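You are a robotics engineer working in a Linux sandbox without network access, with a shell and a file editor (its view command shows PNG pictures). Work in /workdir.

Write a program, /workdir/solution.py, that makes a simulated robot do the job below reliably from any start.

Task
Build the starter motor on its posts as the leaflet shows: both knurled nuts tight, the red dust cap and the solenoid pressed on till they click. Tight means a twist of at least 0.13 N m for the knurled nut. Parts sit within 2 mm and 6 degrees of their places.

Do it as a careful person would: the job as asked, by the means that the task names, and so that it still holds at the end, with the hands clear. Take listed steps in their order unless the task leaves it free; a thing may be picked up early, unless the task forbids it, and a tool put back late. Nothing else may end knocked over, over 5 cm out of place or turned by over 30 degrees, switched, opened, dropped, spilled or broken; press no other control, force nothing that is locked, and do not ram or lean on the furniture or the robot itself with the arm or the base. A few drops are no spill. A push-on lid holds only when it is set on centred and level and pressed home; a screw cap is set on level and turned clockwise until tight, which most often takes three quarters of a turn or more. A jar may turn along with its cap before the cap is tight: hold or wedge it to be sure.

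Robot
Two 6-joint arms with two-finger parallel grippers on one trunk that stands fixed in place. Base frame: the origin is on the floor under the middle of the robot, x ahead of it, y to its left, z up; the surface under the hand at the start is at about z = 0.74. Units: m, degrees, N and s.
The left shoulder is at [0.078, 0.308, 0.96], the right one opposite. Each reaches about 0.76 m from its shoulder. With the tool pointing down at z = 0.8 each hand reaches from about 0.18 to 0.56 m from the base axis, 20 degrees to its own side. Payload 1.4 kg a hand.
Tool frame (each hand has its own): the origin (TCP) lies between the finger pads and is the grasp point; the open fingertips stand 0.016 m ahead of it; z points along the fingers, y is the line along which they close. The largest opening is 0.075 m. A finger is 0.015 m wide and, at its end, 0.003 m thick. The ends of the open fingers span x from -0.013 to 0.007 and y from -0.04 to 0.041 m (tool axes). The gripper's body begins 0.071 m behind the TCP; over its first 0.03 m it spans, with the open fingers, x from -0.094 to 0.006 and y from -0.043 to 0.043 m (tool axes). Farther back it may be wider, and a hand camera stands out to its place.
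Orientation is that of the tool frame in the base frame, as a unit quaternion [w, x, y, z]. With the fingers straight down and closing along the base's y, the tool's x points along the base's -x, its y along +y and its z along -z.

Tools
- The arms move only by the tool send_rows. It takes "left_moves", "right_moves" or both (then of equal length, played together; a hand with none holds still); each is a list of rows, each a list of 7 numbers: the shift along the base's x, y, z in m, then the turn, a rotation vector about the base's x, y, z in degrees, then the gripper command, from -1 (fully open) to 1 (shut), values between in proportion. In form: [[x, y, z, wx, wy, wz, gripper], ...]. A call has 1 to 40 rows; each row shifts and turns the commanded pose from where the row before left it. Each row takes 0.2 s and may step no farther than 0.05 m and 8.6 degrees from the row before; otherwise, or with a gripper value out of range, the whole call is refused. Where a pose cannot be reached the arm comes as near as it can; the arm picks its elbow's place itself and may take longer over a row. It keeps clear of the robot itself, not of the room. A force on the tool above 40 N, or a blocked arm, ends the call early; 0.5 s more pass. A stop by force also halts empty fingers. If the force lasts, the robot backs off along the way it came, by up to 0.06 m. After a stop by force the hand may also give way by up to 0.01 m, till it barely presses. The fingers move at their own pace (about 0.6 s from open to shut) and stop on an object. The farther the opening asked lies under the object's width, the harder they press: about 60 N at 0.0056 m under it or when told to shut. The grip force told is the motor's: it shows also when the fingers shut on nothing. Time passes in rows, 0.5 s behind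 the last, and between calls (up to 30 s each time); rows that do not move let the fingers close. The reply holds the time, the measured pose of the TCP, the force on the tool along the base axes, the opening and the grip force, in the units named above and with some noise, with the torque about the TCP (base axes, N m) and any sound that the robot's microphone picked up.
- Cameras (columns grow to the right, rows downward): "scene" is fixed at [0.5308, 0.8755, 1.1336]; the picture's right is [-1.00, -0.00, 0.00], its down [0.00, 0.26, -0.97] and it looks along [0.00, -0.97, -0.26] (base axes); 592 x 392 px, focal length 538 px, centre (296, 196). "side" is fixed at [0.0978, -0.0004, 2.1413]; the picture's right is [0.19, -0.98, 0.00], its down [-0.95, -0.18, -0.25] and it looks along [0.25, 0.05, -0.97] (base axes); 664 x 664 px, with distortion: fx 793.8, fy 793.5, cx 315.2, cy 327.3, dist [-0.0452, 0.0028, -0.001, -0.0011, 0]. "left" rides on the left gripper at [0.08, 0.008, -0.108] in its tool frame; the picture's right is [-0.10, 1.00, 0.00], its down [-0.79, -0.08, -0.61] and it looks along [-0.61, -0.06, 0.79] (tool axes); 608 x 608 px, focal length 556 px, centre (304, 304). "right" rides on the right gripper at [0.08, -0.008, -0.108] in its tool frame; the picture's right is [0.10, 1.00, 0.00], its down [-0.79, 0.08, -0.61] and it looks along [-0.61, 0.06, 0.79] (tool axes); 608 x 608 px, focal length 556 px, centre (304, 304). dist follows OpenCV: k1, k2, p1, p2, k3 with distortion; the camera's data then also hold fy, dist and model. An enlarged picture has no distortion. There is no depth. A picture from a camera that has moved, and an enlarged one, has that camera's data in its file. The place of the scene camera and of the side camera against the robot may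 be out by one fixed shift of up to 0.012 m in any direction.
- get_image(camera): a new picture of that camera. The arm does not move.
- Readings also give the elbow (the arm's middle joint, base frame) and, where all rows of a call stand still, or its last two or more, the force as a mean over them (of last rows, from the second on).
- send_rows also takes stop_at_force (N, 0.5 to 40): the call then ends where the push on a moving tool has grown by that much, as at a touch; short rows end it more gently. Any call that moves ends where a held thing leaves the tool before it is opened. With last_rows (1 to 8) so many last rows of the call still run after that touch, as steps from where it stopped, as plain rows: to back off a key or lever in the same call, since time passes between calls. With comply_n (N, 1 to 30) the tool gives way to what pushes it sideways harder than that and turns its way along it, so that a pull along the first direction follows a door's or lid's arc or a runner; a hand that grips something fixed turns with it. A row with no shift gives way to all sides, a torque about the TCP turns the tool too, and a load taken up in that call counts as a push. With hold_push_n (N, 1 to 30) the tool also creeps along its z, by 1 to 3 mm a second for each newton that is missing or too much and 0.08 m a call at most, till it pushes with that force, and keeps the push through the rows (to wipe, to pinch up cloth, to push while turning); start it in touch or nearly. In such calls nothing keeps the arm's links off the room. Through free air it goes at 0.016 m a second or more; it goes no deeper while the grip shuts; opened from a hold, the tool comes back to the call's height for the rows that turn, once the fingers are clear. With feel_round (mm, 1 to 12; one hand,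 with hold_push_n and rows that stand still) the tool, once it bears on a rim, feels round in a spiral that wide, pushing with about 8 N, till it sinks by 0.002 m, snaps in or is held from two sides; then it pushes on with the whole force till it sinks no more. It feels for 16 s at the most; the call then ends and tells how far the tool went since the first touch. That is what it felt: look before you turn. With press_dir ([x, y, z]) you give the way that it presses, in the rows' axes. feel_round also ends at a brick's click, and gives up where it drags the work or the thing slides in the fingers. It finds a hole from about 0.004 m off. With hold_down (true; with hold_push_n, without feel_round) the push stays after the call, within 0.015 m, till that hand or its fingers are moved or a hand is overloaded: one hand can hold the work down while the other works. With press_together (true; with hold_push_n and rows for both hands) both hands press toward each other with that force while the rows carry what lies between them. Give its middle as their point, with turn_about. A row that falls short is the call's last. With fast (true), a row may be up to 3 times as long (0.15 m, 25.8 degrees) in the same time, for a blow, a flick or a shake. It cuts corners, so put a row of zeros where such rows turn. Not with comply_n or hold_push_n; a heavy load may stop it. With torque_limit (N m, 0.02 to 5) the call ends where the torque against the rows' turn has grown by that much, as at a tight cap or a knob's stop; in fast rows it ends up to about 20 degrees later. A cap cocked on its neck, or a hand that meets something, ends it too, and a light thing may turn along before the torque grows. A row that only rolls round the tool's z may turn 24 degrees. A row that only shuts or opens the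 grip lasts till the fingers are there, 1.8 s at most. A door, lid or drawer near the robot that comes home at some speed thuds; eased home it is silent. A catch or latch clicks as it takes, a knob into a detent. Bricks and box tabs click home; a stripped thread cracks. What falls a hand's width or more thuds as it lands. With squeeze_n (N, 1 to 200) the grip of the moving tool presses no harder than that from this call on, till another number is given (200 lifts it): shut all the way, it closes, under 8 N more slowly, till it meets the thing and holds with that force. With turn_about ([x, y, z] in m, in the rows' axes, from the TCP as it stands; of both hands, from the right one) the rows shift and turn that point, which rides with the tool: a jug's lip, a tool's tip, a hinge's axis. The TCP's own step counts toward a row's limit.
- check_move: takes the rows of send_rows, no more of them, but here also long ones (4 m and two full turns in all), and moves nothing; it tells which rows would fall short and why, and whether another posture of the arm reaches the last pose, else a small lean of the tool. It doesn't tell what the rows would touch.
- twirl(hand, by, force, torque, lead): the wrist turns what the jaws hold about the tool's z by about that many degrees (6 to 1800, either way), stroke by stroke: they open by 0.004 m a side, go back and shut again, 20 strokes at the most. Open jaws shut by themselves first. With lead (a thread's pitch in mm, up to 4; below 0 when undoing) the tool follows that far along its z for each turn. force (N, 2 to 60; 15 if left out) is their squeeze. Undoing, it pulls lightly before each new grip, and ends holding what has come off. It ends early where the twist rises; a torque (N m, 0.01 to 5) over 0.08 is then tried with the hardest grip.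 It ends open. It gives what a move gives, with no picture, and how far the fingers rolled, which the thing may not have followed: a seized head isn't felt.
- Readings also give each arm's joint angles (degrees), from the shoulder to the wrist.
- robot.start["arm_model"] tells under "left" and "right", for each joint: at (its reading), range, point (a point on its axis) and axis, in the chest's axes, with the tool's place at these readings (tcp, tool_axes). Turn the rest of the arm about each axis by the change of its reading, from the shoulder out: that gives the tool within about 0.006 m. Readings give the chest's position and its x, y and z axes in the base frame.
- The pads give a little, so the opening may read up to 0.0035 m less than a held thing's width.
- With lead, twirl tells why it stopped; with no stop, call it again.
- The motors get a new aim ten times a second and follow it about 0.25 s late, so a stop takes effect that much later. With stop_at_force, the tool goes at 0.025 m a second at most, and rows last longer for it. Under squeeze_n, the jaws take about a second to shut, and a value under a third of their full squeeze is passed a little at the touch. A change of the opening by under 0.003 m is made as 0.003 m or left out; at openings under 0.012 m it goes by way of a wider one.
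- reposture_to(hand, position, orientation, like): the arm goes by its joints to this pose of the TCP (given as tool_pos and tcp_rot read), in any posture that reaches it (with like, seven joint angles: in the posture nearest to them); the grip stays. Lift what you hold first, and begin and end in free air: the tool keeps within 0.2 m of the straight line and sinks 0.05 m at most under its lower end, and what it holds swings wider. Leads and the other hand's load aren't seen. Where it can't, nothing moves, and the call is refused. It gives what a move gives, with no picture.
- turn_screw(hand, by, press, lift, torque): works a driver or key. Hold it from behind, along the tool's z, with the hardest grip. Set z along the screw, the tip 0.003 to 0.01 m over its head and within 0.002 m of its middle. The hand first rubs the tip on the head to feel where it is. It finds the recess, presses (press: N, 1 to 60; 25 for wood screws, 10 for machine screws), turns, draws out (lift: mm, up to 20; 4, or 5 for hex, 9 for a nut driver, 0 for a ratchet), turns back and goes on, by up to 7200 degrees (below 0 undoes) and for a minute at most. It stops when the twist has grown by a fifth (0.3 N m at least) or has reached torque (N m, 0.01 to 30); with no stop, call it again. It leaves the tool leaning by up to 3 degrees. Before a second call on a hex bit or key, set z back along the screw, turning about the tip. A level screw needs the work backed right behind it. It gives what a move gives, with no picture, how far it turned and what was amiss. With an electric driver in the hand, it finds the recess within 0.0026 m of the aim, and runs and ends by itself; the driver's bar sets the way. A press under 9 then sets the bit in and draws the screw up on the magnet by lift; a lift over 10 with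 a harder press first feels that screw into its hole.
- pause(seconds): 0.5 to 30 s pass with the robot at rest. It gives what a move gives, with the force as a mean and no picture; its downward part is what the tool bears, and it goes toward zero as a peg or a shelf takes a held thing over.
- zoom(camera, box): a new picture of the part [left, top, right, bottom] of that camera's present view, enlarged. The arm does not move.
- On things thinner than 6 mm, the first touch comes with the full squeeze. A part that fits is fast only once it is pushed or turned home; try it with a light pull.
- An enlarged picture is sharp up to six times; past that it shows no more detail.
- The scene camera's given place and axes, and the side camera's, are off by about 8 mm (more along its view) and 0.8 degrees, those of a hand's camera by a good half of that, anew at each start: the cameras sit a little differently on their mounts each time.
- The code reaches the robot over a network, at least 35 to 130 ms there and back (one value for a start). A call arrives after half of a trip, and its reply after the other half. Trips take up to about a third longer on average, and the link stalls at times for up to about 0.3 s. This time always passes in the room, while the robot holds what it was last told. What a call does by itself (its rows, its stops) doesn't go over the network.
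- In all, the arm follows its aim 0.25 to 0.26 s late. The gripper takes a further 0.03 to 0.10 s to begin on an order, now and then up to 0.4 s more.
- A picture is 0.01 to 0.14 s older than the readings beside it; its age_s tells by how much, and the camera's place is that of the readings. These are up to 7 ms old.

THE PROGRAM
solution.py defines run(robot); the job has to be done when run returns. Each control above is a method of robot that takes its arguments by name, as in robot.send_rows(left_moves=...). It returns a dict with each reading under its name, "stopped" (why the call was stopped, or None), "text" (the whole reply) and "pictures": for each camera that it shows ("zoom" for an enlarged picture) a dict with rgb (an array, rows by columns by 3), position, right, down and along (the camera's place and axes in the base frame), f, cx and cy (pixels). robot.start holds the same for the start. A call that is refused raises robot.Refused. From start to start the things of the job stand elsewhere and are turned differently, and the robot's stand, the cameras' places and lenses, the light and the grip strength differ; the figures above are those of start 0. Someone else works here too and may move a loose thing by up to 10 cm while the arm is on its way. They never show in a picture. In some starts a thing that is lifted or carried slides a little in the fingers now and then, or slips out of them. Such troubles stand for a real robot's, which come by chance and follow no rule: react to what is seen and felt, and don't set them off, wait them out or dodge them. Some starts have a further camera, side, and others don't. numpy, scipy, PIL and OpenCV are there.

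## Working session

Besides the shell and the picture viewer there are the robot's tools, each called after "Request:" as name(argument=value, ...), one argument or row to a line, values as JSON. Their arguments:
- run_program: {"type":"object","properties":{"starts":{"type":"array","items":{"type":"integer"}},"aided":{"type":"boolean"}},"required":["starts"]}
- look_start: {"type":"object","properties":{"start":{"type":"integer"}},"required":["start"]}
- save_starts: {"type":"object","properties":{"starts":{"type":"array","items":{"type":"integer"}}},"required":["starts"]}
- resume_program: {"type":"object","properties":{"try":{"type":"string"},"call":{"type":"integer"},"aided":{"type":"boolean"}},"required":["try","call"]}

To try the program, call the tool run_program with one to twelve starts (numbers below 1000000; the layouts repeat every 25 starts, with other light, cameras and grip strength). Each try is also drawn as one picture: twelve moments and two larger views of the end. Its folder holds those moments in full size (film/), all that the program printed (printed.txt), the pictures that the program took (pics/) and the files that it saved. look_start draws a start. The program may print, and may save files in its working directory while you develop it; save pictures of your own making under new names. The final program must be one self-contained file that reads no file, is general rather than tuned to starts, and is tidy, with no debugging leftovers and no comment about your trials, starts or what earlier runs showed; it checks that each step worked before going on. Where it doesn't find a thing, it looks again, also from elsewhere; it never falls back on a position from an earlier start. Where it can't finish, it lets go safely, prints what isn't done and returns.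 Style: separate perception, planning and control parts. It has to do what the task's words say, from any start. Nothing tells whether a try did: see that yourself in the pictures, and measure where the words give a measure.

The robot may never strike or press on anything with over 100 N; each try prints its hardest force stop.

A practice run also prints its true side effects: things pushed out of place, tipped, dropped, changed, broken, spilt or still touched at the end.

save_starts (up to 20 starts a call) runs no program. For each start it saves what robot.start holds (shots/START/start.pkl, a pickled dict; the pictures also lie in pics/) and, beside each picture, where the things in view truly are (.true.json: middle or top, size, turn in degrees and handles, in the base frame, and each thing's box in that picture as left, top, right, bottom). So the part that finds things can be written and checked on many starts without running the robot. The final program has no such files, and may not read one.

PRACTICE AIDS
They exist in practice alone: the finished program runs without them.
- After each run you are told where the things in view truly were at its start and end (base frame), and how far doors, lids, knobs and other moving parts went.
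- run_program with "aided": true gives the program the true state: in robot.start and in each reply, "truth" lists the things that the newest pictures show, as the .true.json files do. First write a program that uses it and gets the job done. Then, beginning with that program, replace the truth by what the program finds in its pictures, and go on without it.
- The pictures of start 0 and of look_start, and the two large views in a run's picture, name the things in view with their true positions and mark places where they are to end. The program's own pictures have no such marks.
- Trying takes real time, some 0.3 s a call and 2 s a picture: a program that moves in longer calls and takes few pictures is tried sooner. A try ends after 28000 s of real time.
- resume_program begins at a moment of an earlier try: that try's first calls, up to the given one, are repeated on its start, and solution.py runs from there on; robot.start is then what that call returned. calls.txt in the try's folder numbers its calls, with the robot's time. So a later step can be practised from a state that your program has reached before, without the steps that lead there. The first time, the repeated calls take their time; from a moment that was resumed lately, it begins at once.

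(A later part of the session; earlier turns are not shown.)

```bash
cd /workdir && cat src/d_parts.py src/g_world.py
```

```text
from c_solids import *
from collections import namedtuple

TABLE_HEIGHT, BOARD_THICKNESS = 0.74, 12 * MM
BOARD_HALF, BOARD_MIDDLE = np.array([0.15, 0.275]), np.array([24.7, -14.85, -0.8]) * MM
STUD, SEAT, PIN_CIRCLE = 38.0, -58.0, 13.7
FULL_OPENING = 75 * MM
FINGER_SECTIONS = np.array([(16, 5.4, -5.45, 2.7), (5.5, 5.6, -14.9, 4.35), (-14.5, 7.4, -28.9, 6.55),
                            (-36, 7.4, -51.4, 15.6), (-51.5, 7.4, -77.4, 22), (-71, 7.4, -96, 25)])


def finger_shape(side):
    """A finger in the tool frame, its pad at y = 0. Each section gives z, front x, back x and thickness."""
    outlines = [[(front, 0, z), (front, side * thick, z), (back, side * thick, z), (back, 0, z)]
                for z, front, back, thick in FINGER_SECTIONS]
    return Shape([Block(a, b, "black") for a, b in zip(outlines, outlines[1:])])


FINGERS = {side: finger_shape(side) for side in (-1, 1)}
GRIPPER_BODY = Shape([box(-95, 7, -46, 46, -91, -67, "black"), box(-93, -73, -16, 16, -112, -91, "black"),
                      Tube(29, -195, -91, "black", at=(-44, 0))])
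CAMERA_BODY = Shape([box(-20, 76, -12, 12, -131, -119, "black"),
                     Block(*([(x, y, z) for x, z in ((89, -105), (104, -120), (85, -139), (70, -124))]
                             for y in (-22, 22)), "black")])


def gripper_bodies(tool, width):
    return [(FINGERS[side], tool @ pose(p=EY * side * width / 2)) for side in (-1, 1)] + [(GRIPPER_BODY, tool)]


def housing_shape():
    """The housing on its posts. Its frame is the bench frame: z up from the board along the motor's axis."""
    slot, seat_slot, seat = (-90, 27), (90, 45), (0, SEAT)
    solids = [Tube(32, 53, 63, "steel", 26.25, (0.4, 0.5, 0, 1.2), notch=slot),
              Tube(32, 43, 53, "steel", 19.75, (0.5, 0.4), notch=slot),
              Tube(26.25, 43, 54, "steel", 18.55, (0, 0, 0, 1.2), notch=slot),
              Tube(22.4, 7.6, 43, "steel", 18.55, (1,)), Tube(18.55, 7.6, 11, "steel", 5.5),
              Tube(23, 54, 63, "steel", 11.35, (0.4, 0.4, 0, 1.2), at=seat, notch=seat_slot),
              Tube(23, 43, 54, "steel", 5.6, (0.5, 0.4), at=seat, notch=seat_slot),
              Tube(9.9, -0.8, 43, "black", at=(0, -64))]
    for k in (-1, 1):
        post = (k * 53, 0)
        solids += [Tube(2.9, 54, 170, "steel", bevels=(0, 1), at=(k * STUD, 0)), Tube(9.9, -0.8, 43, "black", at=post),
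                   Tube(10.95, 43, 54, "steel", 5.4, (0.4, 0.4), at=post),
                   Tube(5, 43, 56, "steel", bevels=(0, 1), at=post),
                   box(k * 30, k * 46, -9.05, 9.05, 43, 54, "steel"), box(k * 6.6, k * 15.5, -41, -28, 43, 62.7, "steel")]
    return Shape(solids, slot=SLOT)


SLOT = box(-6.55, 6.55, -56, -16, 45, 63.5, "steel")
HOUSING = housing_shape()
BOARD_TOP = Shape([box(-150, 150, -275, 275, -1.2, -1, "board").placed(pose(p=BOARD_MIDDLE))])

# A place to grip: its width and extent along the part's axis (mm), where its middle lies in the tool's x and y
# (mm), and the turns about the part's axis at which it exists (None: all round).
Hold = namedtuple("Hold", "width z0 z1 at turns", defaults=((0, 0), None))


class Kind:
    """A kind of part. period is the turn after which it looks the same (0: any); flips: the same upside down."""

    def __init__(self, name, solids, holds, grams, period=0, flips=False, squeeze=40, stands=True, lying_tilt=90):
        self.name, self.shape, self.holds = name, Shape(solids), holds
        self.grams, self.period, self.flips, self.squeeze = grams, period, flips, squeeze
        self.stands, self.lying_tilt = stands, lying_tilt
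        self.height = self.shape.skin[:, 2].max()


def fork_solids():
    solids = [box(-12, 31.5, -4, 4, 0, 4.3, "white"), box(-0.25, 7.3, -6.1, 6.1, 4.3, 16, "white"),
              prism([(-11.8, 8.2), (-11.8, -8.2), (-15.7, -3.65), (-15.7, 3.65)], 0, 4.3, "white")]
    for k in (-1, 1):
        solids += [prism([(-31.5, k * 15.1), (-19.5, k * 15.1), (-22.7, k * 11.6), (-31.5, k * 11.6)], 0, 4.3, "white"),
                   prism([(-19.5, k * 15.1), (-11.8, k * 8.2), (-15.7, k * 3.65), (-22.7, k * 11.6)], 0, 4.3, "white")]
    return solids


def walls(width, z0, z1, radius):
    return [Hold(width, z0, z1, (0, k * radius)) for k in (-1, 1)]


QUARTERS, THIRDS = (0, 90, 180, 270), (0, 120, 240)
PINION = Kind("pinion drive", [Tube(13, 0, 14, "dark", 5.3, rough=1.2), Tube(18, 14, 34, "brass", 5.3, (0.4, 0.4)),
                               Tube(11, 34, 42, "dark", 5.25, (0, 0.3, 0, 1.5))],
              [Hold(22, 34, 42), Hold(36, 14, 34)], 180)
FORK = Kind("shift fork", fork_solids(),
            [Hold(7.55, 4.3, 16, (0, -3.5), (90,)), Hold(7.55, 4.3, 16, (0, 3.5), (270,)),
             Hold(12.2, 4.3, 16, (3.5, 0), (0,)), Hold(12.2, 4.3, 16, (-3.5, 0), (180,))], 5, period=360,
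            lying_tilt=0)
RING = Kind("ring gear", [Tube(26, 0, 3.2, "blue", 5.3, (1.2, 0, 0, 1.5)), Tube(26, 3.2, 20, "blue", 22.2, (0, 0.4, 0, 1)),
                          Tube(22.2, 3.2, 16, "blue", 21.4, rough=0.5)], [Hold(52, 1.5, 20), *walls(3.8, 5, 20, 24.1)], 55)
CARRIER = Kind("planet carrier", [Tube(5, 0, 56, "steel", bevels=(1,)), Tube(18.7, 56, 59, "steel", bevels=(0.3, 0.3))]
               + [Tube(2.2, 59, 67, "steel", bevels=(0, 0.6), at=heading(a)[:2] * PIN_CIRCLE) for a in THIRDS],
               [Hold(37.4, 56, 59), Hold(10, 1, 56)], 50, period=120, stands=False, lying_tilt=76)
PLANET = Kind("planet gear", [Tube(8.5, 0, 8, "dark", 2.68, rough=0.4)], [Hold(16, 0, 8)], 10, flips=True, squeeze=25)
COVER = Kind("gear cover plate", [Tube(22, 0, 3, "brass", 5.5, (1,)), Tube(26, 3, 5, "brass", 5.5, (0.3, 0.3)),
                                  Tube(10, 5, 13, "brass", 5.5, (0, 0.3, 0, 1.5))], [Hold(20, 5, 13)], 80,
             lying_tilt=0)
ARMATURE = Kind("armature", [Tube(5.3, 0, 9, "dark", rough=0.5), Tube(5, 9, 24.5, "steel"),
                             Tube(18.7, 24.5, 32, "copper", rough=0.5), Tube(21.2, 32, 64, "dark", rough=0.4),
                             Tube(18.7, 64, 71, "copper", rough=0.5), Tube(12.3, 71, 87, "copper", rough=0.3),
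                             Tube(4, 87, 102, "steel", bevels=(0, 1.2))],
                [Hold(24.6, 71, 87), Hold(42.4, 32, 64), Hold(8, 87, 101)], 480, squeeze=60, stands=False)
LABEL = Label(30.1, 31.3, 51.6, 180, 50)
FRAME = Kind("field frame", [Tube(30, 0, 80, "black", 26.36, (0.4, 0.4, 1.2, 1.2)),
                             Tube(26.36, 14, 66, "black", 22.2, (0, 0, 1.2, 1.2)), LABEL],
             [Hold(60, 0, 80), *walls(3.64, 66, 80, 28.2)], 460, period=360, squeeze=60)
BRUSH_PLATE = Kind("brush plate", [Tube(26, 0, 3, "brown", 13.2, (1,)), Tube(30, 3, 5.3, "brown", 13.2, (0.3, 0.3))]
                   + [box(14.6, 23.6, -5, 5, 5.3, 14, "gold", yaw=a) for a in QUARTERS]
                   + [box(12.8, 14.6, -3.7, 3.7, 7.5, 13, "black", yaw=a) for a in QUARTERS],
                   [Hold(47.2, 5.3, 14, turns=QUARTERS), Hold(60, 3, 5.3)], 30, period=90, lying_tilt=0)
BRACKET = Kind("end bracket", [Tube(30, 0, 10, "steel", 26.5, (0.4, 0.3)), Tube(30, 10, 14, "steel", 4.26, (0.3, 0.4)),
                               Tube(10, 14, 24, "steel", 4.26, (0, 0.4))]
               + [Tube(8, 7, 14, "steel", 3.4, (0.3, 0.3), at=(k * STUD, 0), notch=(90 + 90 * k, 40)) for k in (-1, 1)]
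               + [box(k * 28, k * 33, -6.5, 6.5, 7, 14, "steel") for k in (-1, 1)],
               [Hold(20, 14, 24), Hold(60, 0, 14)], 90, period=180, lying_tilt=0)
CAP = Kind("dust cap", [Tube(13, 0, 9.5, "red", 10, (0.3, 0.2)), Tube(13, 9.5, 12, "red", 0, (0.2, 1))],
           [Hold(26, 0, 11)], 5, squeeze=20)
NUT = Kind("knurled nut", [Tube(6.8, 0, 1.2, "gold", 3.3, (0, 0, 1.1)), Tube(8.85, 1.2, 12, "gold", 3.2, rough=0.25)],
           [Hold(18, 1, 12)], 15, squeeze=25)
PLUNGER = Kind("solenoid plunger", [Tube(11, 0, 34, "steel", bevels=(0.5, 1.3)), Tube(4, 34, 45, "steel", bevels=(0, 1.2))],
               [Hold(22, 0, 33), Hold(8, 34, 44)], 60)
SPRING = Kind("return spring", [Tube(6.2, 0, 20.6, "dark", 5, rough=0.3)], [Hold(12.6, 0, 20.6)], 5, flips=True, squeeze=15)
SOLENOID = Kind("solenoid", [Tube(21, 0, 48, "brass", 11.3, (0.4, 0.4, 2)), Tube(20, 48, 62, "black", 0, (0, 1.8))]
                + [prism([heading(a)[:2] * 6.8 + (k * 10, 0) for a in range(0, 360, 60)], 62, 65.5, "copper") for k in (-1, 1)]
                + [Tube(3.3, 65.5, 73, "copper", at=(k * 10, 0)) for k in (-1, 1)], [Hold(42, 0, 48)], 300, period=180, squeeze=60)
HOLDERS = Shape([Tube(13.7, -0.8, top, "white", 5.5, (0, 0.5, 0, 0.8), at=at) for at, top in (((133.2, -80.3), 40.7), ((124.5, 120.1), 20.7))])
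LEAFLET = Shape([Block(*([(x + dx, y, z) for x, y, z in ((0, -210, 2), (0, 210, 2), (149, 210, 259), (149, -210, 259))]
                         for dx in (4, 0)), "white")])
KINDS = (PINION, FORK, RING, CARRIER, PLANET, COVER, ARMATURE, FRAME, BRUSH_PLATE, BRACKET, CAP, NUT, PLUNGER, SPRING,
         SOLENOID)

# A tight spot on a part's way down: the height of its foot there, the height on the part that meets the spot, the
# play (all mm), and whether the spot belongs to the step's base rather than to the housing.
Gate = namedtuple("Gate", "height lead play on_base", defaults=(False,))
# A step of the leaflet. seat: x, y, z (mm) and turn of the part in the bench frame. slide: how far above its seat
# the part is guided well enough to be let go. base: an earlier part, with play of its own, that this one goes onto.
# tilts: how the tool may lean against the part's axis.
ANY_TILT = -180, 180
Step = namedtuple("Step", "kind seat gates slide base tilts", defaults=(None, ANY_TILT))
STEPS = [Step(PINION, (0, 0, 11, 0), [Gate(40, 14, 1.7)], 22),
         Step(FORK, (0, -27.3, 46, -90), [Gate(58.7, 4, 0.9)], 8),
         Step(RING, (0, 0, 54, 0), [Gate(63, 0, 2.0)], 4),
         Step(CARRIER, (0, 0, 3, 0), [Gate(57.2, 0, 2.2)], 36),
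         *[Step(PLANET, (*heading(a)[:2] * PIN_CIRCLE, 62, 0), [Gate(74, 0, 1.5, True), Gate(70, 0, 0.9, True)], 10, CARRIER,
                (-45, -10)) for a in THIRDS],
         Step(COVER, (0, 0, 71, 0), [Gate(74, 0, 1.8)], 0),
         Step(ARMATURE, (0, 0, 62, 0), [Gate(84, 0, 1.6)], 0),
         Step(FRAME, (0, 0, 63, 0), [Gate(170, 0, 4), Gate(112, 14, 2.2, True), Gate(76, 0, 1.5)], 4, ARMATURE),
         Step(BRUSH_PLATE, (0, 0, 140, 45), [Gate(170, 0, 4), Gate(149, 0, 1.0, True)], 0, ARMATURE),
         Step(BRACKET, (0, 0, 145, 0), [Gate(163, 7, 1.3)], 4),
         Step(CAP, (0, 0, 160, 0), [Gate(169, 0, 1.0)], 0),
         *[Step(NUT, (k * STUD, 0, 159, 0), [Gate(170, 0, 1.2)], 0) for k in (1, -1)],
         Step(PLUNGER, (0, SEAT, 54, 0), [Gate(63, 0, 1.7)], 3),
         Step(SPRING, (0, SEAT, 88.7, 0), [Gate(99.7, 0, 1.9, True)], 4, PLUNGER),
         Step(SOLENOID, (0, SEAT, 63, 0), [Gate(110, 0, 4, True), Gate(88, 0, 2.5, True)], 0, PLUNGER)]


def seat_pose(step):
    return pose(turn(EZ, step.seat[3]), np.array(step.seat[:3]) * MM)
from b_kinematics import *
from d_parts import *

ROOMY = 14 * MM
LOOSELY_SEATED = (PINION, FORK, CARRIER, PLANET, ARMATURE, PLUNGER, SPRING)
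MOUNT = Shape([box(20, 130, -420, 420, 780, 838, "black")]
              + [Tube(65, 838, 1010, "black", at=(60, k * 300)) for k in (-1, 1)])


class Thing:
    """A part, where it was last seen."""

    def __init__(self, kind, T, score=1.0):
        self.kind, self.T, self.score = kind, T, score

    @property
    def body(self):
        return self.kind.shape, self.T

    @property
    def middle(self):
        return apply(self.T, self.kind.shape.middle)


class World:
    """What is known of the work place, in the base frame."""

    def __init__(self, bench):
        self.bench = bench
        self.loose, self.built, self.leaflet, self.unseen, self.failed_tools = [], [], None, [], []
        self._shape = [], HOUSING

    @property
    def fixtures(self):
        return [(HOLDERS, self.bench)] + [(LEAFLET, self.leaflet)] * (self.leaflet is not None) + self.unseen

    @property
    def board(self):
        return apply(self.bench, BOARD_MIDDLE)[:2]

    @property
    def board_top(self):
        return self.bench[2, 3] + BOARD_MIDDLE[2]

    def on_board(self, points, beyond=0.0):
        return (np.abs((points[..., :2] - self.board) @ self.bench[:2, :2]) < BOARD_HALF + beyond).all(-1)

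    def ground(self, points, beyond=0.0):
        return self.board_top - BOARD_THICKNESS * ~self.on_board(points, beyond)

    def on_motor(self, thing):
        x, y, z = apply(inv(self.bench), thing.middle) / MM
        return abs(x) < 65 and -85 < y < 35 and z > 25

    def slide_board(self, bench):
        """Moves the board, with all that stands on it, so that the bench comes to a new pose."""
        change = bench @ inv(self.bench)
        for thing in self.loose:
            if self.on_board(thing.middle):
                thing.T = change @ thing.T
        self.bench = bench

    def motor(self, without=None):
        return [(HOUSING, self.bench)] + [(thing.kind.shape, self.bench @ thing.T) for thing in self.built if thing is not without]

    def built_part(self, kind):
        return next(thing for thing in self.built if thing.kind is kind)

    def drift(self, step, height):
        """How far the base of a step has taken the step's axis sideways, at a height (mm)."""
        if step.base is None:
            return np.zeros(3)
        ideal = seat_pose(next(s for s in STEPS if s.kind is step.base))
        point = np.r_[step.seat[:2], height] * MM
        return self.bench[:3, :3] @ (apply(self.built_part(step.base).T @ inv(ideal), point) - point) * [1, 1, 0]

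    def seat(self, step):
        return shifted(self.bench @ seat_pose(step), self.drift(step, step.seat[2]) * step.gates[-1].on_base)

    def motor_shape(self, without=None):
        """The housing and what is built on it, less the parts that sit loosely, as one shape in the bench frame."""
        firm = [thing for thing in self.built if thing.kind not in LOOSELY_SEATED and thing is not without]
        key = [thing.T.tobytes() for thing in firm]
        if self._shape[0] != key:
            solids = [solid.placed(upright(thing.T, thing.kind.shape.middle)) for thing in firm for solid in thing.kind.shape.solids]
            self._shape = key, Shape(HOUSING.solids + solids, slot=SLOT)
        return self._shape[1]

    def bodies(self, without=None):
        return self.motor(without) + [thing.body for thing in self.loose if thing is not without] + self.fixtures


def box_distance(*sides):
    outside = np.sqrt(sum(np.maximum(side, 0) ** 2 for side in sides))
    return outside + np.minimum(functools.reduce(np.maximum, sides), 0)


def gripper_distance(points, shut, opened):
    """Distance of points (tool frame) from the gripper, with all that its fingers sweep between two openings."""
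    x, y, z = points[..., 0] / MM, np.abs(points[..., 1]) / MM, points[..., 2] / MM
    front, back, thick = (np.interp(z, FINGER_SECTIONS[::-1, 0], FINGER_SECTIONS[::-1, k]) for k in (1, 2, 3))
    finger = box_distance(np.maximum(x - front, 0.75 * (back - x)),
                          np.maximum(shut / MM / 2 - y, y - opened / MM / 2 - thick), np.abs(z + 27.5) - 43.5)
    body = box_distance(np.abs(x + 44) - 51, y - 46, np.abs(z + 82.5) - 17.5)
    motor = box_distance(np.hypot(x + 44, y) - 31, np.abs(z + 150) - 55)
    camera = np.minimum(box_distance(np.hypot(x - 87, z + 122) - 17, y - 22),
                        box_distance(np.abs(x - 30) - 50, y - 12, np.abs(z + 125) - 7))
    sway = 0.028 * np.clip(5 - z, 0, 150)
    return (np.minimum(np.minimum(finger, body), np.minimum(motor, camera)) - sway) * MM


def finger_rims():
    """Points along the edges of the end of a finger, its pad at y = 0."""
    z = np.array([16, 13.5, 11, 8, 5.5, 1, -4, -9, -14.5, -25, -36, -51.5, -71])
    front, back, thick = (np.interp(z, FINGER_SECTIONS[::-1, 0], FINGER_SECTIONS[::-1, k]) for k in (1, 2, 3))
    return np.vstack([np.c_[x, y, z] for x in (front, back) for y in (0 * z, thick)] + [[0, 0, 16], [0, 2.7, 16]]) * MM


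FINGER_RIMS = finger_rims()
BODY_CORNERS = np.array([(x, k * y, z) for k in (-1, 0, 1) for x, y, z in (
    (7, 46, -65), (-95, 46, -65), (-95, 46, -100), (89, 22, -105), (104, 22, -120), (85, 22, -139), (-44, 31, -200),
    (-75, 0, -200), (-13, 0, -200))]) * MM


def gripper_points(widths):
    """Corners and edges of the gripper at several openings, (n, m, 3)."""
    finger = FINGER_RIMS + np.multiply.outer(widths / 2, EY)[:, None]
    return np.concatenate([finger, finger * [1, -1, 1], np.broadcast_to(BODY_CORNERS, (len(widths), *BODY_CORNERS.shape))], 1)


def transformed(poses, points):
    return points @ poses[:, :3, :3].transpose(0, 2, 1) + poses[:, None, :3, 3]


def localized(poses, points):
    return (points - poses[:, None, :3, 3]) @ poses[:, :3, :3]


def ground_clearance(world, tools, opened):
    opened, room = np.broadcast_to(opened, len(tools)), np.zeros(len(tools))
    for rows in np.array_split(np.arange(len(tools)), len(tools) // 500 + 1):
        points = transformed(tools[rows], gripper_points(opened[rows]))
        room[rows] = (points[..., 2] - world.ground(points, 4 * MM)).min(1)
    return room


class Obstacles:
    """Bodies, each a (shape, pose), that a hand has to keep clear of."""

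    def __init__(self, bodies):
        self.bodies = bodies
        self.middles = np.array([apply(T, shape.middle) for shape, T in bodies])
        self.sizes = np.array([shape.radius for shape, _ in bodies])
        self.points = np.vstack([apply(T, shape.patches()[0]) for shape, T in bodies])
        self.radii = np.concatenate([shape.patches()[1] for shape, _ in bodies])
        self.owners = np.repeat(np.arange(len(bodies)), [len(shape.patches()[1]) for shape, _ in bodies])

    def clearance(self, tools, shut, opened, load=None, enough=ROOMY):
        """For each tool pose the least distance from the bodies, up to enough. load: shape and pose of what is held."""
        shut, opened = (np.broadcast_to(w, len(tools)) for w in (shut, opened))
        if len(tools) > 150:
            return np.concatenate([self.clearance(tools[k:k + 150], shut[k:k + 150], opened[k:k + 150], load, enough)
                                   for k in range(0, len(tools), 150)])

        def distance(points, rows=slice(None)):
            local = localized(tools[rows], points)
            d = gripper_distance(local, shut[rows, None], opened[rows, None])
            return d if load is None else np.minimum(d, load[0].hull_distance(apply(inv(load[1]), local)))

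        near = np.flatnonzero((distance(self.middles) < self.sizes + enough).any(0)[self.owners])
        rough = distance(self.points[near, 0])
        least = rough.min(1, initial=enough)
        rows, columns = np.nonzero((rough - self.radii[near] < least[:, None]) & (least[:, None] > -MM))
        fine = distance(self.points[near[columns]], rows).min(1)
        np.minimum.at(least, rows, fine)
        close = (fine < 4 * MM) & (least[rows] > -MM)
        rows, owners = rows[close], self.owners[near[columns[close]]]
        for owner in set(owners.tolist()):
            (shape, T), some = self.bodies[owner], np.unique(rows[owners == owner])
            rims = transformed(inv(T) @ tools[some], gripper_points(opened[some]))
            least[some] = np.minimum(least[some], shape.distance(rims.reshape(-1, 3)).reshape(len(some), -1).min(1))
        return least


# The robot keeps these balls (x, y, z, radius in the tool frame) away from its trunk and its other arm.
HAND_BALLS = np.array([(x, k * y, z, r) for k in (-1, 1) for x, y, z, r in (
    (-62, 43, -73, 55), (-7, 37, -62, 51), (3, 27, 16, 36), (95, 10, -130, 27), (-45, 0, -150, 48))]) * MM


def trunk_gap(hand, tools):
    x, y, z = transformed(inv(ARM_STANDS[hand]) @ tools, HAND_BALLS[:, :3]).T
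    return (box_distance(x - 0.139, np.abs(y) - 0.42, z - 0.87).T - HAND_BALLS[:, 3]).min(1)


def arm_balls(hand, q):
    """Centres and radii of balls that cover an arm."""
    tool, joints, _ = arm_chain(hand, q)
    links = np.vstack([np.linspace(joints[1], joints[2], 4), np.linspace(joints[2], joints[3], 5)[1:], joints[4]])
    return np.vstack([links, apply(tool, HAND_BALLS[:, :3])]), np.r_[np.full(len(links), 0.062), HAND_BALLS[:, 3]]


def ball_gap(a, b):
    return (np.linalg.norm(a[0][:, None] - b[0], axis=2) - a[1][:, None] - b[1]).min()
```

```bash
cd /workdir && cat src/h_grasps.py
```

```text
from g_world import *

SPIN_STEP = 15
TYPICAL_SQUEEZE_COST = 0.3


def leaning_tool(azimuth, tilt):
    """Tool axes with the fingers leaning from straight down toward a heading, closing level."""
    z = heading(azimuth) * math.sin(math.radians(tilt)) - EZ * math.cos(math.radians(tilt))
    y = heading(azimuth + 90)
    return np.column_stack([cross(y, z), y, z])


def spins(turns):
    poses = np.tile(np.eye(4), (len(turns), 1, 1))
    poses[:, :3, :3] = Rotation.from_euler("z", np.reshape(turns, (-1, 1)), degrees=True).as_matrix()
    return poses


def symmetries(kind):
    """The motions that leave a part looking the same."""
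    turns = spins(np.arange(0, 360, kind.period or SPIN_STEP))
    return np.concatenate([turns, end_for_end(kind) @ turns]) if kind.flips else turns


def end_for_end(kind):
    return pose(turn(EX, 180), EZ * kind.height)


# An aim of the tool at a hold is a row of: its turn about the part's axis, its tilt, a point of its pads (mm from their
# middle, and from their tips), and the height on the part (mm) that this point is put at.
def usual_aims(kind, hold):
    span = hold.z1 - hold.z0
    heights = np.arange(hold.z0 - 4, hold.z1 + 6, 1.5) if span < 15 else np.linspace(hold.z0 + 4, hold.z1 - 4, 6)
    turns = [a for a in hold.turns or range(0, 360, SPIN_STEP) if a < (kind.period or 1)]
    aims = list(itertools.product(turns, range(-130, 141, 10), [0], [5] + [13] * (span > 11), heights))
    if kind is PLANET:
        aims += itertools.product([0], range(-45, -9, 5), [-4.8], [0], [hold.z1 - 2.5])
    return np.array(aims, float)


def random_aims(hold, seed, count=20000):
    rng = np.random.default_rng(seed)
    turns = rng.choice(hold.turns, count) if hold.turns else rng.uniform(0, 360, count)
    return np.c_[turns, rng.uniform((-180, -4, 0.3, hold.z0 - 2), (180, 4, 9, hold.z1 + 2), (count, 4))]


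def aimed_tools(hold, aims):
    """The poses of the tool, in the part's frame, for some aims at a hold."""
    turns, tilt, aside, depth, height = aims.T
    tools = np.tile(np.eye(4), (len(aims), 1, 1))
    tools[:, :3, :3] = Rotation.from_euler("y", 180 - tilt[:, None], degrees=True).as_matrix()
    tools[:, :3, 3] = (np.r_[hold.at, 0] + np.outer(height, EZ) - tools[:, :3, 0] * aside[:, None]
                       - tools[:, :3, 2] * (16 - depth[:, None])) * MM
    return spins(turns) @ tools


def pad_contact(hold, aims):
    """Length (mm) and middle height of the line along which the pads touch a hold, allowing for a small miss."""
    _, tilt, aside, depth, height = aims.T[..., None]
    heights, lengths = np.arange(hold.z0 + 0.25, hold.z1, 0.5), []
    sin, cos = np.sin(np.radians(tilt)), np.cos(np.radians(tilt))
    for miss in (-1.5, 1.5, 0):
        x, z = aside - miss * cos - (heights - height) * sin, 16 - depth + miss * sin - (heights - height) * cos
        front, back = (np.interp(z, FINGER_SECTIONS[::-1, 0], FINGER_SECTIONS[::-1, k]) for k in (1, 2))
        touching = (np.abs(z) < 16) & (x < front) & (x > np.maximum(back, -12))
        lengths.append(0.5 * touching.sum(1))
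    return np.min(lengths, 0), touching @ heights / np.maximum(touching.sum(1), 1)


# A way to hold a part: the tool's pose in the part's frame, its cost, the width and the height at which the pads bear,
# the tool's tilt, and whether only the corners of the fingers hold.
Grip = namedtuple("Grip", "tool cost width contact tilt shallow")


def grips_at(kind, hold, aims):
    """Those of some aims at a hold that give a good grip."""
    length, height = pad_contact(hold, aims)
    tools, width = aimed_tools(hold, aims), hold.width * MM
    good = length >= min(1.2 if kind is PLANET else 3.5 if kind.grams > 12 else 2.5, hold.z1 - hold.z0 - 0.8)
    if good.any():
        good[good] = Obstacles([(kind.shape, np.eye(4))]).clearance(tools[good], width + 2 * MM, width + 4 * MM, enough=MM) > 0.3 * MM
    _, tilt, _, depth, _ = aims.T
    cost = (1 + kind.grams / 140) * (2 / np.maximum(length, 1) - 0.08) + 0.15 * (depth < 10) + 0.4 * bool(hold.at[1] and not hold.turns)
    return [Grip(tools[k], cost[k], width, height[k] * MM, tilt[k], depth[k] == 0) for k in np.flatnonzero(good)]


class Grips:
    """Some grips on a kind of part, as arrays. Each makes a group with those that differ only by the part's symmetry."""

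    def __init__(self, kind, grips):
        motions = symmetries(kind)
        self.listed, self.groups, self.group = grips, len(grips), np.repeat(np.arange(len(grips)), len(motions))
        tools, self.cost, self.width, self.contact, self.tilt, self.shallow = (np.array(column)[self.group] for column in zip(*grips))
        self.tools = np.tile(motions, (len(grips), 1, 1)) @ tools


@functools.lru_cache(2)
def grips_of(kind):
    return Grips(kind, [grip for hold in kind.holds for grip in grips_at(kind, hold, usual_aims(kind, hold))])


class Load(Thing):
    """A part in a hand: its pose in the tool frame, and the grip that it was taken with."""

    def __init__(self, kind, T, grip):
        super().__init__(kind, T)
        self.grip, self.width = grip, grip.width

    def grips(self):
        """The grip as it is now."""
        return Grips(self.kind, [self.grip._replace(tool=inv(self.T), cost=0.0)])


def raised(tools, by):
    tools = np.array(tools)
    tools[..., :3, 3] += by
    return tools


def raised_along(tool, shifts):
    return raised(np.tile(tool, (len(shifts), 1, 1)), shifts)


def comes_from_above(tools):
    return (np.abs(tools[:, 2, 1]) < 0.55) & (tools[:, 2, 2] < 0.2)


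def reach_cost(hand, tools):
    """How awkward tool poses are for an arm; infinite where it can't take them."""
    q, margin = solve_joints(hand, tools)
    cost = 2.0 / np.maximum(margin, 1) + 0.3 * (np.abs(q[:, 4] - 90) / 60) ** 2 + 0.1 * (q[:, 5] / 100) ** 2
    cost += (np.maximum(55 - q[:, 2], 0) / 16) ** 2
    room = trunk_gap(hand, tools)
    return np.where((margin > 4.5) & (room > 3 * MM), cost + 0.5 * (room < 18 * MM), np.inf)


# How the hand comes to a part or leaves it: the grip used, how far above the pose the part is let go, the opening,
# the straight way of the open hand into free air, and that of the hand with the part once it has lifted it free.
Access = namedtuple("Access", "cost index lift opening way carry")


def headroom(world, thing, T):
    """How far a part has to rise from a pose to come free of any holder, or of the motor, that it is in."""
    skin = apply(T, thing.kind.shape.skin)
    middle = apply(T, thing.kind.shape.middle)[:2]
    points = np.vstack([apply(at, shape.skin) for shape, at in [(HOLDERS, world.bench), *world.motor()]])
    around = np.linalg.norm(points[:, :2] - middle, axis=1) < min(thing.kind.shape.girth, np.linalg.norm(skin[:, :2] - middle, axis=1).max()) + MM
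    return max(points[around, 2].max(initial=0) - skin[:, 2].min() + 5 * MM, 10 * MM)


class Setting:
    """A part, and all that is in the way of a hand that moves it."""

    def __init__(self, world, thing):
        self.world, self.thing, self.others = world, thing, Obstacles(world.bodies(without=thing) + [(MOUNT, np.eye(4))])


class Site:
    """A pose of a part, and what each grip costs there. The costs are guesses until they have been checked."""

    def __init__(self, setting, T, step=None, grips=None):
        self.setting, self.world, self.thing, self.others = setting, setting.world, setting.thing, setting.others
        self.T, self.up, self.step, self.grips = T, T[2, :3], step, grips or grips_of(self.thing.kind)
        self.headroom = (step.gates[0].height - step.seat[2] + 12) * MM if step else headroom(self.world, self.thing, T)
        self.lifts = np.unique(np.linspace(0, step.slide if step else 0, 8).round()) * MM
        if self.thing.kind is PLANET and step:
            self.lifts = self.lifts[-1:]
        self.checked, self.costs = {}, {hand: self.guess(hand) for hand in HANDS}

    def tools(self, rows):
        return self.T @ self.grips.tools[rows]

    def guess(self, hand):
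        tools, kind = self.T @ self.grips.tools, self.thing.kind
        cost = np.full(len(tools), np.inf)
        least, most = self.step.tilts if self.step else ANY_TILT
        rows = np.flatnonzero(comes_from_above(tools) & (self.grips.tilt >= least) & (self.grips.tilt <= most))
        if self.step and kind is PLANET:
            rows = rows[self.grips.shallow[rows]]
        cost[rows] = reach_cost(hand, tools[rows]) * (1 + self.grips.shallow[rows])
        if not self.step:
            rows = np.flatnonzero(np.isfinite(cost) & self.grips.shallow)
            cost[rows[~self.can_touch_down(tools[rows])]] = np.inf
        rows = np.flatnonzero(np.isfinite(cost))
        cost[rows] += 0.5 * reach_cost(hand, raised(tools[rows], EZ * self.headroom))
        above_ground = ground_clearance(self.world, tools[rows], self.grips.width[rows] + 10 * MM)
        cost[rows] += np.where(above_ground > 1.4 * MM, 2 * MM / np.maximum(above_ground, MM) - 0.05, np.inf)
        for side, failed in self.world.failed_tools:
            alike = (np.einsum("nij,ij->n", tools[:, :3, :3], failed[:3, :3]) > 2.8) & (np.linalg.norm(tools[:, :3, 3] - failed[:3, 3], axis=1) < 0.025)
            cost += 0.7 * alike * (side == hand)
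        lever = np.abs(self.grips.contact - kind.height / 2) * math.hypot(*self.T[:2, 2])
        return cost + 1.5 * np.abs(tools[:, 2, 1]) + lever * kind.grams * 0.12 + TYPICAL_SQUEEZE_COST

    def can_touch_down(self, tools):
        """Whether the fingertips can be set on the ground round a part that lies flat, with nothing else touching."""
        world, middle = self.world, apply(self.T, self.thing.kind.shape.middle)
        level = world.ground(middle)
        if abs(self.T[2, 2]) < 0.99 or middle[2] - level > 8 * MM or not len(tools):
            return np.zeros(len(tools), bool)
        points = transformed(tools, gripper_points(np.full(len(tools), 30 * MM)))
        sink = points[..., 2].min(1) - level
        heights = points[..., 2] - sink[:, None]
        free = (heights > world.ground(points, 7 * MM) - 0.1 * MM) & ((heights > level + MM) | (world.ground(points, -3 * MM) >= level))
        return free.all(1) & (self.others.clearance(raised(tools, -np.outer(sink, EZ)), 16 * MM, 30 * MM, enough=3 * MM) > 2 * MM)

    def best_of_groups(self, hand):
        return self.costs[hand].reshape(self.grips.groups, -1).min(1)

    def check(self, hand, group):
        """The best access with a grip of a group, or None where checking it has made it dearer."""
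        rows = np.flatnonzero((self.grips.group == group) & np.isfinite(self.costs[hand]))
        rows = rows[np.argsort(self.costs[hand][rows])]
        if (hand, rows[0]) in self.checked:
            return self.checked[hand, rows[0]]
        rows = np.array([k for k in rows[:8] if (hand, k) not in self.checked])
        widths = self.grips.width[rows]
        least = 0.7 * MM if self.step else 2.5 * MM
        margins = (2.0, 4.0) if self.step else (5.0, 9.0)
        best = {}
        for lift, margin in itertools.product(self.lifts[::-1], margins):
            live = np.array([(lift, margin) == (self.lifts[-1], margins[0]) or k in best for k in rows])
            openings = np.minimum(widths[live] + 2 * margin * MM, FULL_OPENING)
            room = self.others.clearance(raised(self.tools(rows[live]), EZ * lift), widths[live], openings, enough=8 * MM)
            for k, opening, space in zip(rows[live], openings, room):
                cost = least / max(space, 1e-4) * 1.5 + 1.2 * lift / max(self.lifts[-1], 15 * MM) + 0.1 * (margin == margins[0])
                if space > least and (k not in best or cost < best[k][0]):
                    best[k] = cost, lift, opening
        for k in rows:
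            ways = self.ways_out(hand, k, *best[k][1:]) if k in best else None
            self.costs[hand][k] += np.inf if ways is None else best[k][0] - TYPICAL_SQUEEZE_COST
            self.checked[hand, k] = None if ways is None else Access(self.costs[hand][k], k, *best[k][1:], *ways)
        return None

    def ways_out(self, hand, index, lift, opening):
        """The ways into free air of the open hand and of the hand with the part, or None."""
        tool, width, shape = self.tools(index), self.grips.width[index], self.thing.kind.shape
        way = way_out(hand, raised(tool, EZ * lift), opening, [self.others, Obstacles([(shape, self.T)])])
        rising = raised_along(tool, np.outer(np.linspace(lift, self.headroom, 6)[1:], EZ))
        if way is None or self.others.clearance(rising, width, width, enough=2 * MM).min() < 0.8 * MM:
            return None
        carry = way_out(hand, rising[-1], width, [self.others], (shape, inv(self.grips.tools[index])))
        return None if carry is None else (way, carry)


def way_out(hand, tool, opening, obstacles, load=None):
    """The shortest straight way that takes a hand into free air: up, back along its fingers, or aslant."""
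    closing, back = tool[:3, 1], -tool[:3, 2]
    lengths = np.array([4, 10, 18, 28, 40, 55, 70, 85, 100, 120, 140, 160]) * MM
    aside = unit(cross(closing, EZ))
    for direction in [unit(EZ - closing[2] * closing), back, unit(back + EZ)] + [unit(EZ + k * aside) for k in (1, -1)]:
        tools = raised_along(tool, np.outer(lengths, direction))
        room = np.min([some.clearance(tools, opening, opening, load) for some in obstacles], 0)
        good = np.minimum.accumulate(room) > (2.5 if load else 0.7) * MM
        good &= np.minimum.accumulate(solve_joints(hand, tools)[1]) > 3
        good &= (np.minimum.accumulate(room[::-1])[::-1] > 11 * MM) & (lengths > 25 * MM)
        if good.any():
            return direction * lengths[good.argmax()]
    return None


def spare_grips(site):
    """Grips for a loose part that is hard to get at: those of very many, drawn at random, that fit where it lies."""
    kind, fitting = site.thing.kind, []
    for hold, seed in itertools.product(kind.holds, range(8)):
        aims = random_aims(hold, seed)
        tools = site.T @ aimed_tools(hold, aims)
        rows = np.flatnonzero(comes_from_above(tools))
        rows = rows[np.isfinite(np.minimum(*(reach_cost(hand, tools[rows]) for hand in HANDS)))][:2000]
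        rows = rows[ground_clearance(site.world, tools[rows], (hold.width + 10) * MM) > 1.4 * MM]
        if len(rows):
            rows = rows[site.others.clearance(tools[rows], hold.width * MM, (hold.width + 10) * MM, enough=3 * MM) > 2.5 * MM]
            fitting += grips_at(kind, hold, aims[rows[:40]]) if len(rows) else []
    return fitting and Grips(kind, fitting)


class InHand:
    """The start of a route for a part that a hand holds already."""

    def __init__(self, world, hand, load):
        self.setting, self.hand, self.grips, self.up = Setting(world, load), hand, load.grips(), -load.T[2, :3]

    def best_of_groups(self, hand):
        return np.array([0.0 if hand == self.hand else np.inf])

    def check(self, hand, group):
        return True


Transfer = namedtuple("Transfer", "cost hand source target take give")


def transfer_costs(source, target):
    style = source.grips.cost.reshape(source.grips.groups, -1)[:, 0]
    return np.array([style + source.best_of_groups(hand) + target.best_of_groups(hand) for hand in HANDS])


def best_transfer(source, target, at_most=np.inf):
    """The cheapest way to carry a part from one site to another in one grip."""
    while True:
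        costs = transfer_costs(source, target)
        side, group = np.unravel_index(costs.argmin(), costs.shape)
        if not costs[side, group] < at_most:
            return None
        give = target.check(HANDS[side], group)
        take = give and source.check(HANDS[side], group)
        if take:
            return Transfer(costs[side, group], HANDS[side], source, target, take, give)
```

```bash
cd /workdir && cat src/i_routes.py
```

```text
from h_grasps import *

REGRIP_COST = 2.5
PATH_MARGIN, ARM_MARGIN = 22 * MM, 22 * MM
STROKE_STEP, NUT_OPENING, NUT_GRIP_LOW, NUT_HEADROOM = 5, 30 * MM, 164 * MM, 35 * MM


def resting_pose(kind, spot, tilt, azimuth, up=-EX):
    """A part on a spot of the ground, its axis tilted toward a heading, with one of its own sides turned up."""
    R = turn(EZ, azimuth) @ turn(EY, tilt) @ turn(EZ, 180 - yaw_of(up))
    T = pose(R, spot - R @ kind.shape.middle)
    return shifted(T, EZ * (spot[2] - apply(T, kind.shape.skin)[:, 2].min()))


def come_to_rest(world, kind, T):
    """The pose that a part takes when it is let go on the board."""
    middle, axis = apply(T, kind.shape.middle), T[:3, 2]
    tilt = min((0, kind.lying_tilt, 180), key=lambda tilt: abs(tilt - angle_between(axis, EZ)))
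    T = turned_about(T, aligning(axis, turn(EZ, yaw_of(axis)) @ turn(EY, tilt)[:, 2]), middle)
    return shifted(T, EZ * (world.board_top - apply(T, kind.shape.skin)[:, 2].min()))


def staging_spots(world, thing, shunned):
    """Spots on the board, clear of all and of some more bodies: one near each shoulder and one between them."""
    cells = np.stack(np.meshgrid(np.arange(-0.15, 0.15, 0.015), np.arange(-0.27, 0.28, 0.015)), -1).reshape(-1, 2)
    spots = np.c_[world.board + cells @ world.bench[:2, :2].T, np.full(len(cells), world.board_top)]
    size = thing.kind.shape.radius
    spots = spots[world.on_board(spots, -size - 8 * MM)]
    room = np.full(len(spots), 0.09)
    for shape, T in world.bodies(without=thing) + list(shunned):
        centres = apply(T, shape.patches()[0][:, 0])
        room = np.minimum(room, np.linalg.norm(spots[:, None, :2] - centres[:, :2], axis=2).min(1) - size - 6 * MM)
    spots, room = spots[room > 10 * MM], room[room > 10 * MM]
    reaches = [np.linalg.norm(spots[:, :2] - SHOULDER[:2] * [1, SIDE[hand]], axis=1) for hand in HANDS]
    wants = [np.abs(reaches[0] - 0.3), np.abs(reaches[1] - 0.3), np.maximum(*reaches)]
    return [spots[k] for k in {int(np.argmin(want - 1.5 * room)) for want in wants if len(spots)}]


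def staging_poses(here, lying, shunned=()):
    """Poses to set a part down in, each with the pose in which it comes to rest. A squat part may be let go aslant."""
    kind, poses = here.setting.thing.kind, []
    for spot in staging_spots(here.setting.world, here.setting.thing, shunned):
        if kind.stands:
            poses += [[resting_pose(kind, spot, 0, a)] * 2 for a in range(0, kind.period or 1, 30)]
        if kind.lying_tilt and lying:
            poses += [[resting_pose(kind, spot, kind.lying_tilt, a, here.up)] * 2 for a in range(0, 360, 45)]
        if kind in (PLANET, NUT, CAP) and lying:
            poses += [[resting_pose(kind, spot, tilt, a) for tilt in (30, 0)] for a in range(0, 360, 45)]
    return poses


# A carry in one grip, from a source to a target. It leads on from the site where the part then rests.
Leg = namedtuple("Leg", "source target end")


def best_route(legs, starts, goals):
    """The first transfer of the cheapest chain of legs from one of some sites to one of some others, and its cost."""
    costs, settled = {leg: transfer_costs(leg.source, leg.target).min() for leg in legs}, {}
    while True:
        routes, live = {start: (0.0, []) for start in starts}, [leg for leg in legs if np.isfinite(costs[leg])]
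        for leg in live * 4:
            so_far, route = routes.get(leg.source, (np.inf, None))
            if so_far + REGRIP_COST + costs[leg] < routes.get(leg.end, (np.inf,))[0]:
                routes[leg.end] = so_far + REGRIP_COST + costs[leg], route + [leg]
        cost, route = min((routes[goal] for goal in goals if goal in routes), key=lambda found: found[0], default=(np.inf, None))
        if route is None or all(leg in settled for leg in route):
            return route and settled[route[0]], cost
        leg = next(leg for leg in route if leg not in settled)
        settled[leg] = best_transfer(leg.source, leg.target)
        costs[leg] = settled[leg].cost if settled[leg] else np.inf
        for other in live:
            if other not in settled and {other.source, other.target} & {leg.source, leg.target}:
                costs[other] = transfer_costs(other.source, other.target).min()


def legs_from(source, targets):
    """Legs from a source to some pairs of a site and the site that it leads on from, with the source's own grips."""
    return [Leg(source, site if site.grips is source.grips else Site(site.setting, site.T, site.step, source.grips), end)
            for site, end in targets if site is not source]


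def next_transfer(here, step, direct=True):
    """The next move of a part toward its seat, straight there or to a spot where it can be gripped better, and the
    cost of the whole route."""
    setting, held = here.setting, isinstance(here, InHand)
    world, thing = setting.world, setting.thing
    there = Site(setting, world.seat(step), step)
    legs = legs_from(here, [(there, there)] * direct)
    transfer, cost = best_route(legs, [here], [there])
    if cost < (5 if held else 3) * REGRIP_COST:
        return transfer, cost
    stages = []
    for T, rest in staging_poses(here, held or here.T[2, 2] < 0.6 or not thing.kind.stands):
        site = Site(setting, T)
        stages.append((site, next((end for _, end in stages if np.allclose(end.T, rest)), site)))
    legs += legs_from(here, stages)
    for end in dict.fromkeys(end for _, end in stages):
        legs += legs_from(end, [(there, there)] + stages * bool(end.T[2, 2] < 0.9))
    transfer, cost = best_route(legs, [here], [there])
    grips = not held and (transfer is None or transfer.take.cost > 2.5) and spare_grips(here)
    if grips:
        anyhow = Site(setting, thing.T, grips=grips)
        transfer, cost = best_route(legs + legs_from(anyhow, [(there, there)] + stages), [here, anyhow], [there])
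    return transfer, cost


def way_down(here, shunned=()):
    """The cheapest way to set a part down anywhere on the board, upright if that can be."""
    for lying in (False, True):
        sites = [Site(here.setting, T, grips=here.grips) for T, rest in staging_poses(here, lying, shunned) if T is rest]
        transfer = best_route([Leg(here, site, site) for site in sites], [here], sites)[0]
        if transfer:
            return transfer
    return None


def clearing_move(world, thing, step):
    """The move that takes a neighbour out of the way of a part that can't be got at as things lie."""
    def distance(rival):
        return np.linalg.norm((rival.middle - thing.middle)[:2]) + 0.1 * (not rival.kind.stands)

    rest = copy.copy(world)
    for rival in sorted((rival for rival in world.loose if rival is not thing and distance(rival) < 0.3), key=distance):
        rest.loose = [some for some in rest.loose if some is not rival]
        transfer = next_transfer(Site(Setting(rest, thing), thing.T), step)[0]
        if transfer:
            tool = transfer.source.tools(transfer.take.index)
            move = way_down(Site(Setting(world, rival), rival.T), gripper_bodies(tool, FULL_OPENING) + [(CAMERA_BODY, tool)])
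            if move:
                return move
            rest.loose.append(rival)
    return None


def joint_steps(hand, a, b, reach, degrees):
    """Joint angles from a (left out) to b, in steps that move the tool by no more than reach and degrees."""
    count = 1
    while True:
        joints = np.linspace(a, b, count + 1)
        tools = [arm_chain(hand, q)[0] for q in joints]
        worst = max(max(d / reach, angle / degrees) for d, angle in map(gap, tools, tools[1:]))
        if worst <= 1:
            return joints[1:], tools[1:]
        count = max(count + 1, int(count * worst))


class Traveller:
    """An arm as the path planner sees it: its opening, what it holds, and the balls that cover the other arm."""

    def __init__(self, world, hand, width, load, other):
        self.world, self.hand, self.width, self.load, self.other = world, hand, width, load, other
        self.obstacles = Obstacles(world.bodies() + [(MOUNT, np.eye(4))])

    def room(self, tools):
        room = np.minimum(self.obstacles.clearance(tools, self.width, self.width, self.load, PATH_MARGIN),
                          ground_clearance(self.world, tools, self.width))
        room = np.minimum(room, trunk_gap(self.hand, tools) + 10 * MM)
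        if self.load:
            points = transformed(tools @ self.load[1], self.load[0].skin[::15])
            room = np.minimum(room, (points[..., 2] - self.world.ground(points, 10 * MM)).min(1))
        return room

    def arm_gap(self, q):
        balls = arm_balls(self.hand, q)
        if self.load:
            middle = apply(arm_chain(self.hand, q)[0] @ self.load[1], self.load[0].middle)
            balls = np.vstack([balls[0], middle]), np.r_[balls[1], self.load[0].radius]
        return ball_gap(balls, self.other)

    def margin_of(self, corners):
        """The share of the wanted distance that a path keeps; less is wanted toward ends that are tight themselves."""
        steps = [joint_steps(self.hand, a, b, 0.018, 6) for a, b in zip(corners, corners[1:])]
        joints = np.vstack([corners[:1]] + [joints for joints, _ in steps])
        tools = np.array([arm_chain(self.hand, corners[0])[0]] + [tool for _, tools in steps for tool in tools])
        way = np.r_[0, np.cumsum(np.linalg.norm(np.diff(tools[:, :3, 3], axis=0), axis=1))]

        def kept(values, margin):
            eased = np.minimum(values[0] + 0.15 * way, values[-1] + 0.15 * (way[-1] - way)) - 3 * MM
            return np.where(values < eased, values / margin, 1).min()

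        share = kept(self.room(tools), PATH_MARGIN)
        return min(share, kept(np.array([self.arm_gap(q) for q in joints]), ARM_MARGIN)) if share > 0.3 else share

    def lifted(self, q, by):
        """The joints with the hand higher up: straight up where the arm reaches, else swung up from the shoulder."""
        above, margin = solve_joints(self.hand, raised(arm_chain(self.hand, q)[0], EZ * by))
        return above[0] if margin[0] > 4 else np.maximum(q - np.eye(6)[1] * by / (7 * MM), JOINT_LOW + 4)

    def path(self, start, goal):
        """Corners of a clear path in the joints, without the start, and the pace for it; None if none is found."""
        heights = (0, 0.04, 0.08, 0.13, 0.19, 0.26)
        options = []
        for up, down, swing in itertools.product(heights, heights, (0, 15, 35)):
            corners = [start] + [self.lifted(start, up)] * (up > 0) + [self.lifted(goal, down)] * (down > 0) + [goal]
            if swing:
                k = 1 + (up > 0)
                middle = (corners[k - 1] + corners[k]) / 2 + np.array([0, -1, 0.4, 0, 0, 0]) * swing
                corners.insert(k, np.clip(middle, JOINT_LOW + 4, JOINT_HIGH - 4))
            options.append(np.array(corners))
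        options.sort(key=lambda corners: np.abs(np.diff(corners, axis=0) * [1, 1.3, 1, 0.7, 0.7, 0.7]).max(1).sum())
        best, most = None, 0.35
        for corners in options:
            share = self.margin_of(corners)
            if share > 0.99:
                return corners[1:], 1.0
            if share > most + 0.05:
                best, most = (corners[1:], 0.5), share
        return best


def stroke_options(obstacles, axis, hand, tilt):
    """Tool poses all round a nut's axis, counterclockwise and twice over, and their costs for a hand."""
    R = leaning_tool(0, tilt)
    tool = pose(R, -R @ [-1.5, 0, 12] * MM)
    tool = raised(tool, EZ * (NUT_GRIP_LOW - apply(tool, gripper_points(np.array([18 * MM]))[0])[:, 2].min()))
    tools = raised(spins(np.arange(0, 720, STROKE_STEP)) @ tool, axis)
    costs = reach_cost(hand, tools)
    usable = costs < 2.5
    usable[usable] = obstacles.clearance(tools[usable], 18 * MM, NUT_OPENING, enough=3 * MM) > 1.5 * MM
    usable[1:] &= np.abs(np.diff(solve_joints(hand, tools)[0], axis=0)).max(1) < 4 * STROKE_STEP
    return tools, np.where(usable, costs, np.inf)


def best_stroke(world, axis, nut):
    """The hand and the clockwise tool poses of the best stroke round a nut's axis, and the pose to come in at."""
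    options, obstacles = [], Obstacles(world.bodies(without=nut))
    for hand, tilt in itertools.product(HANDS, (0, 10, 20, 30, 40)):
        tools, costs = stroke_options(obstacles, axis, hand, tilt)
        headroom = np.minimum(solve_joints(hand, raised(tools, EZ * NUT_HEADROOM))[1], 15)
        for first in np.flatnonzero(np.isfinite(costs[:len(costs) // 2])):
            count = np.r_[np.isfinite(costs[first:first + 220 // STROKE_STEP + 1]), False].argmin()
            rows = np.arange(first, first + count)[::-1]
            if count * STROKE_STEP > 40 and headroom[rows].max() > 5:
                options.append((count * STROKE_STEP - 1.2 * tilt - 30 * costs[rows].mean(), hand, tools[rows], headroom[rows].argmax()))
    return max(options, key=lambda option: option[0])[1:] if options else None


def looking_tools(mount, distances):
    """Tool poses that put the origin in the free part of the hand camera's picture, and the lines of sight."""
    sight = mount[:3, :3] @ unit([0, -0.22, 1])
    tools, lines = [], []
    for elevation, azimuth in itertools.product((20, 30, 40, 50, 60, 70, 80), range(-180, 180, 15)):
        line = heading(azimuth) * math.cos(math.radians(elevation)) - EZ * math.sin(math.radians(elevation))
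        R = frame_from(line, -heading(azimuth)) @ frame_from(sight, EX).T
        for roll, distance in itertools.product(range(-100, 101, 20), distances):
            rolled = turn(line, roll) @ R
            tools.append(pose(rolled, -line * distance - rolled @ mount[:3, 3]))
            lines.append(line * distance)
    return np.array(tools), np.array(lines)


def best_viewpoint(traveller, choices, points, occluders, preference, start):
    """Joints from which a hand's camera sees some points well. preference gives a cost to each line of sight."""
    tools, lines = choices
    target = points.mean(0)
    tools = raised(tools, target)
    joints = solve_joints(traveller.hand, tools)[0]
    costs = reach_cost(traveller.hand, tools) + preference(lines) + np.abs(joints - start).max(1) / 250
    best, best_cost = None, np.inf
    order = np.argsort(costs)[:np.isfinite(costs).sum()]
    for batch in np.array_split(order, len(order) // 40 + 1):
        if not len(batch) or costs[batch[0]] > best_cost:
            break
        for k in batch[traveller.room(tools[batch]) >= PATH_MARGIN]:
            if costs[k] < best_cost and traveller.arm_gap(joints[k]) > ARM_MARGIN + 10 * MM:
                cost = costs[k] + 3 * hidden(target - lines[k], points, occluders).mean()
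                if cost < best_cost:
                    best, best_cost = joints[k], cost
    return best
```

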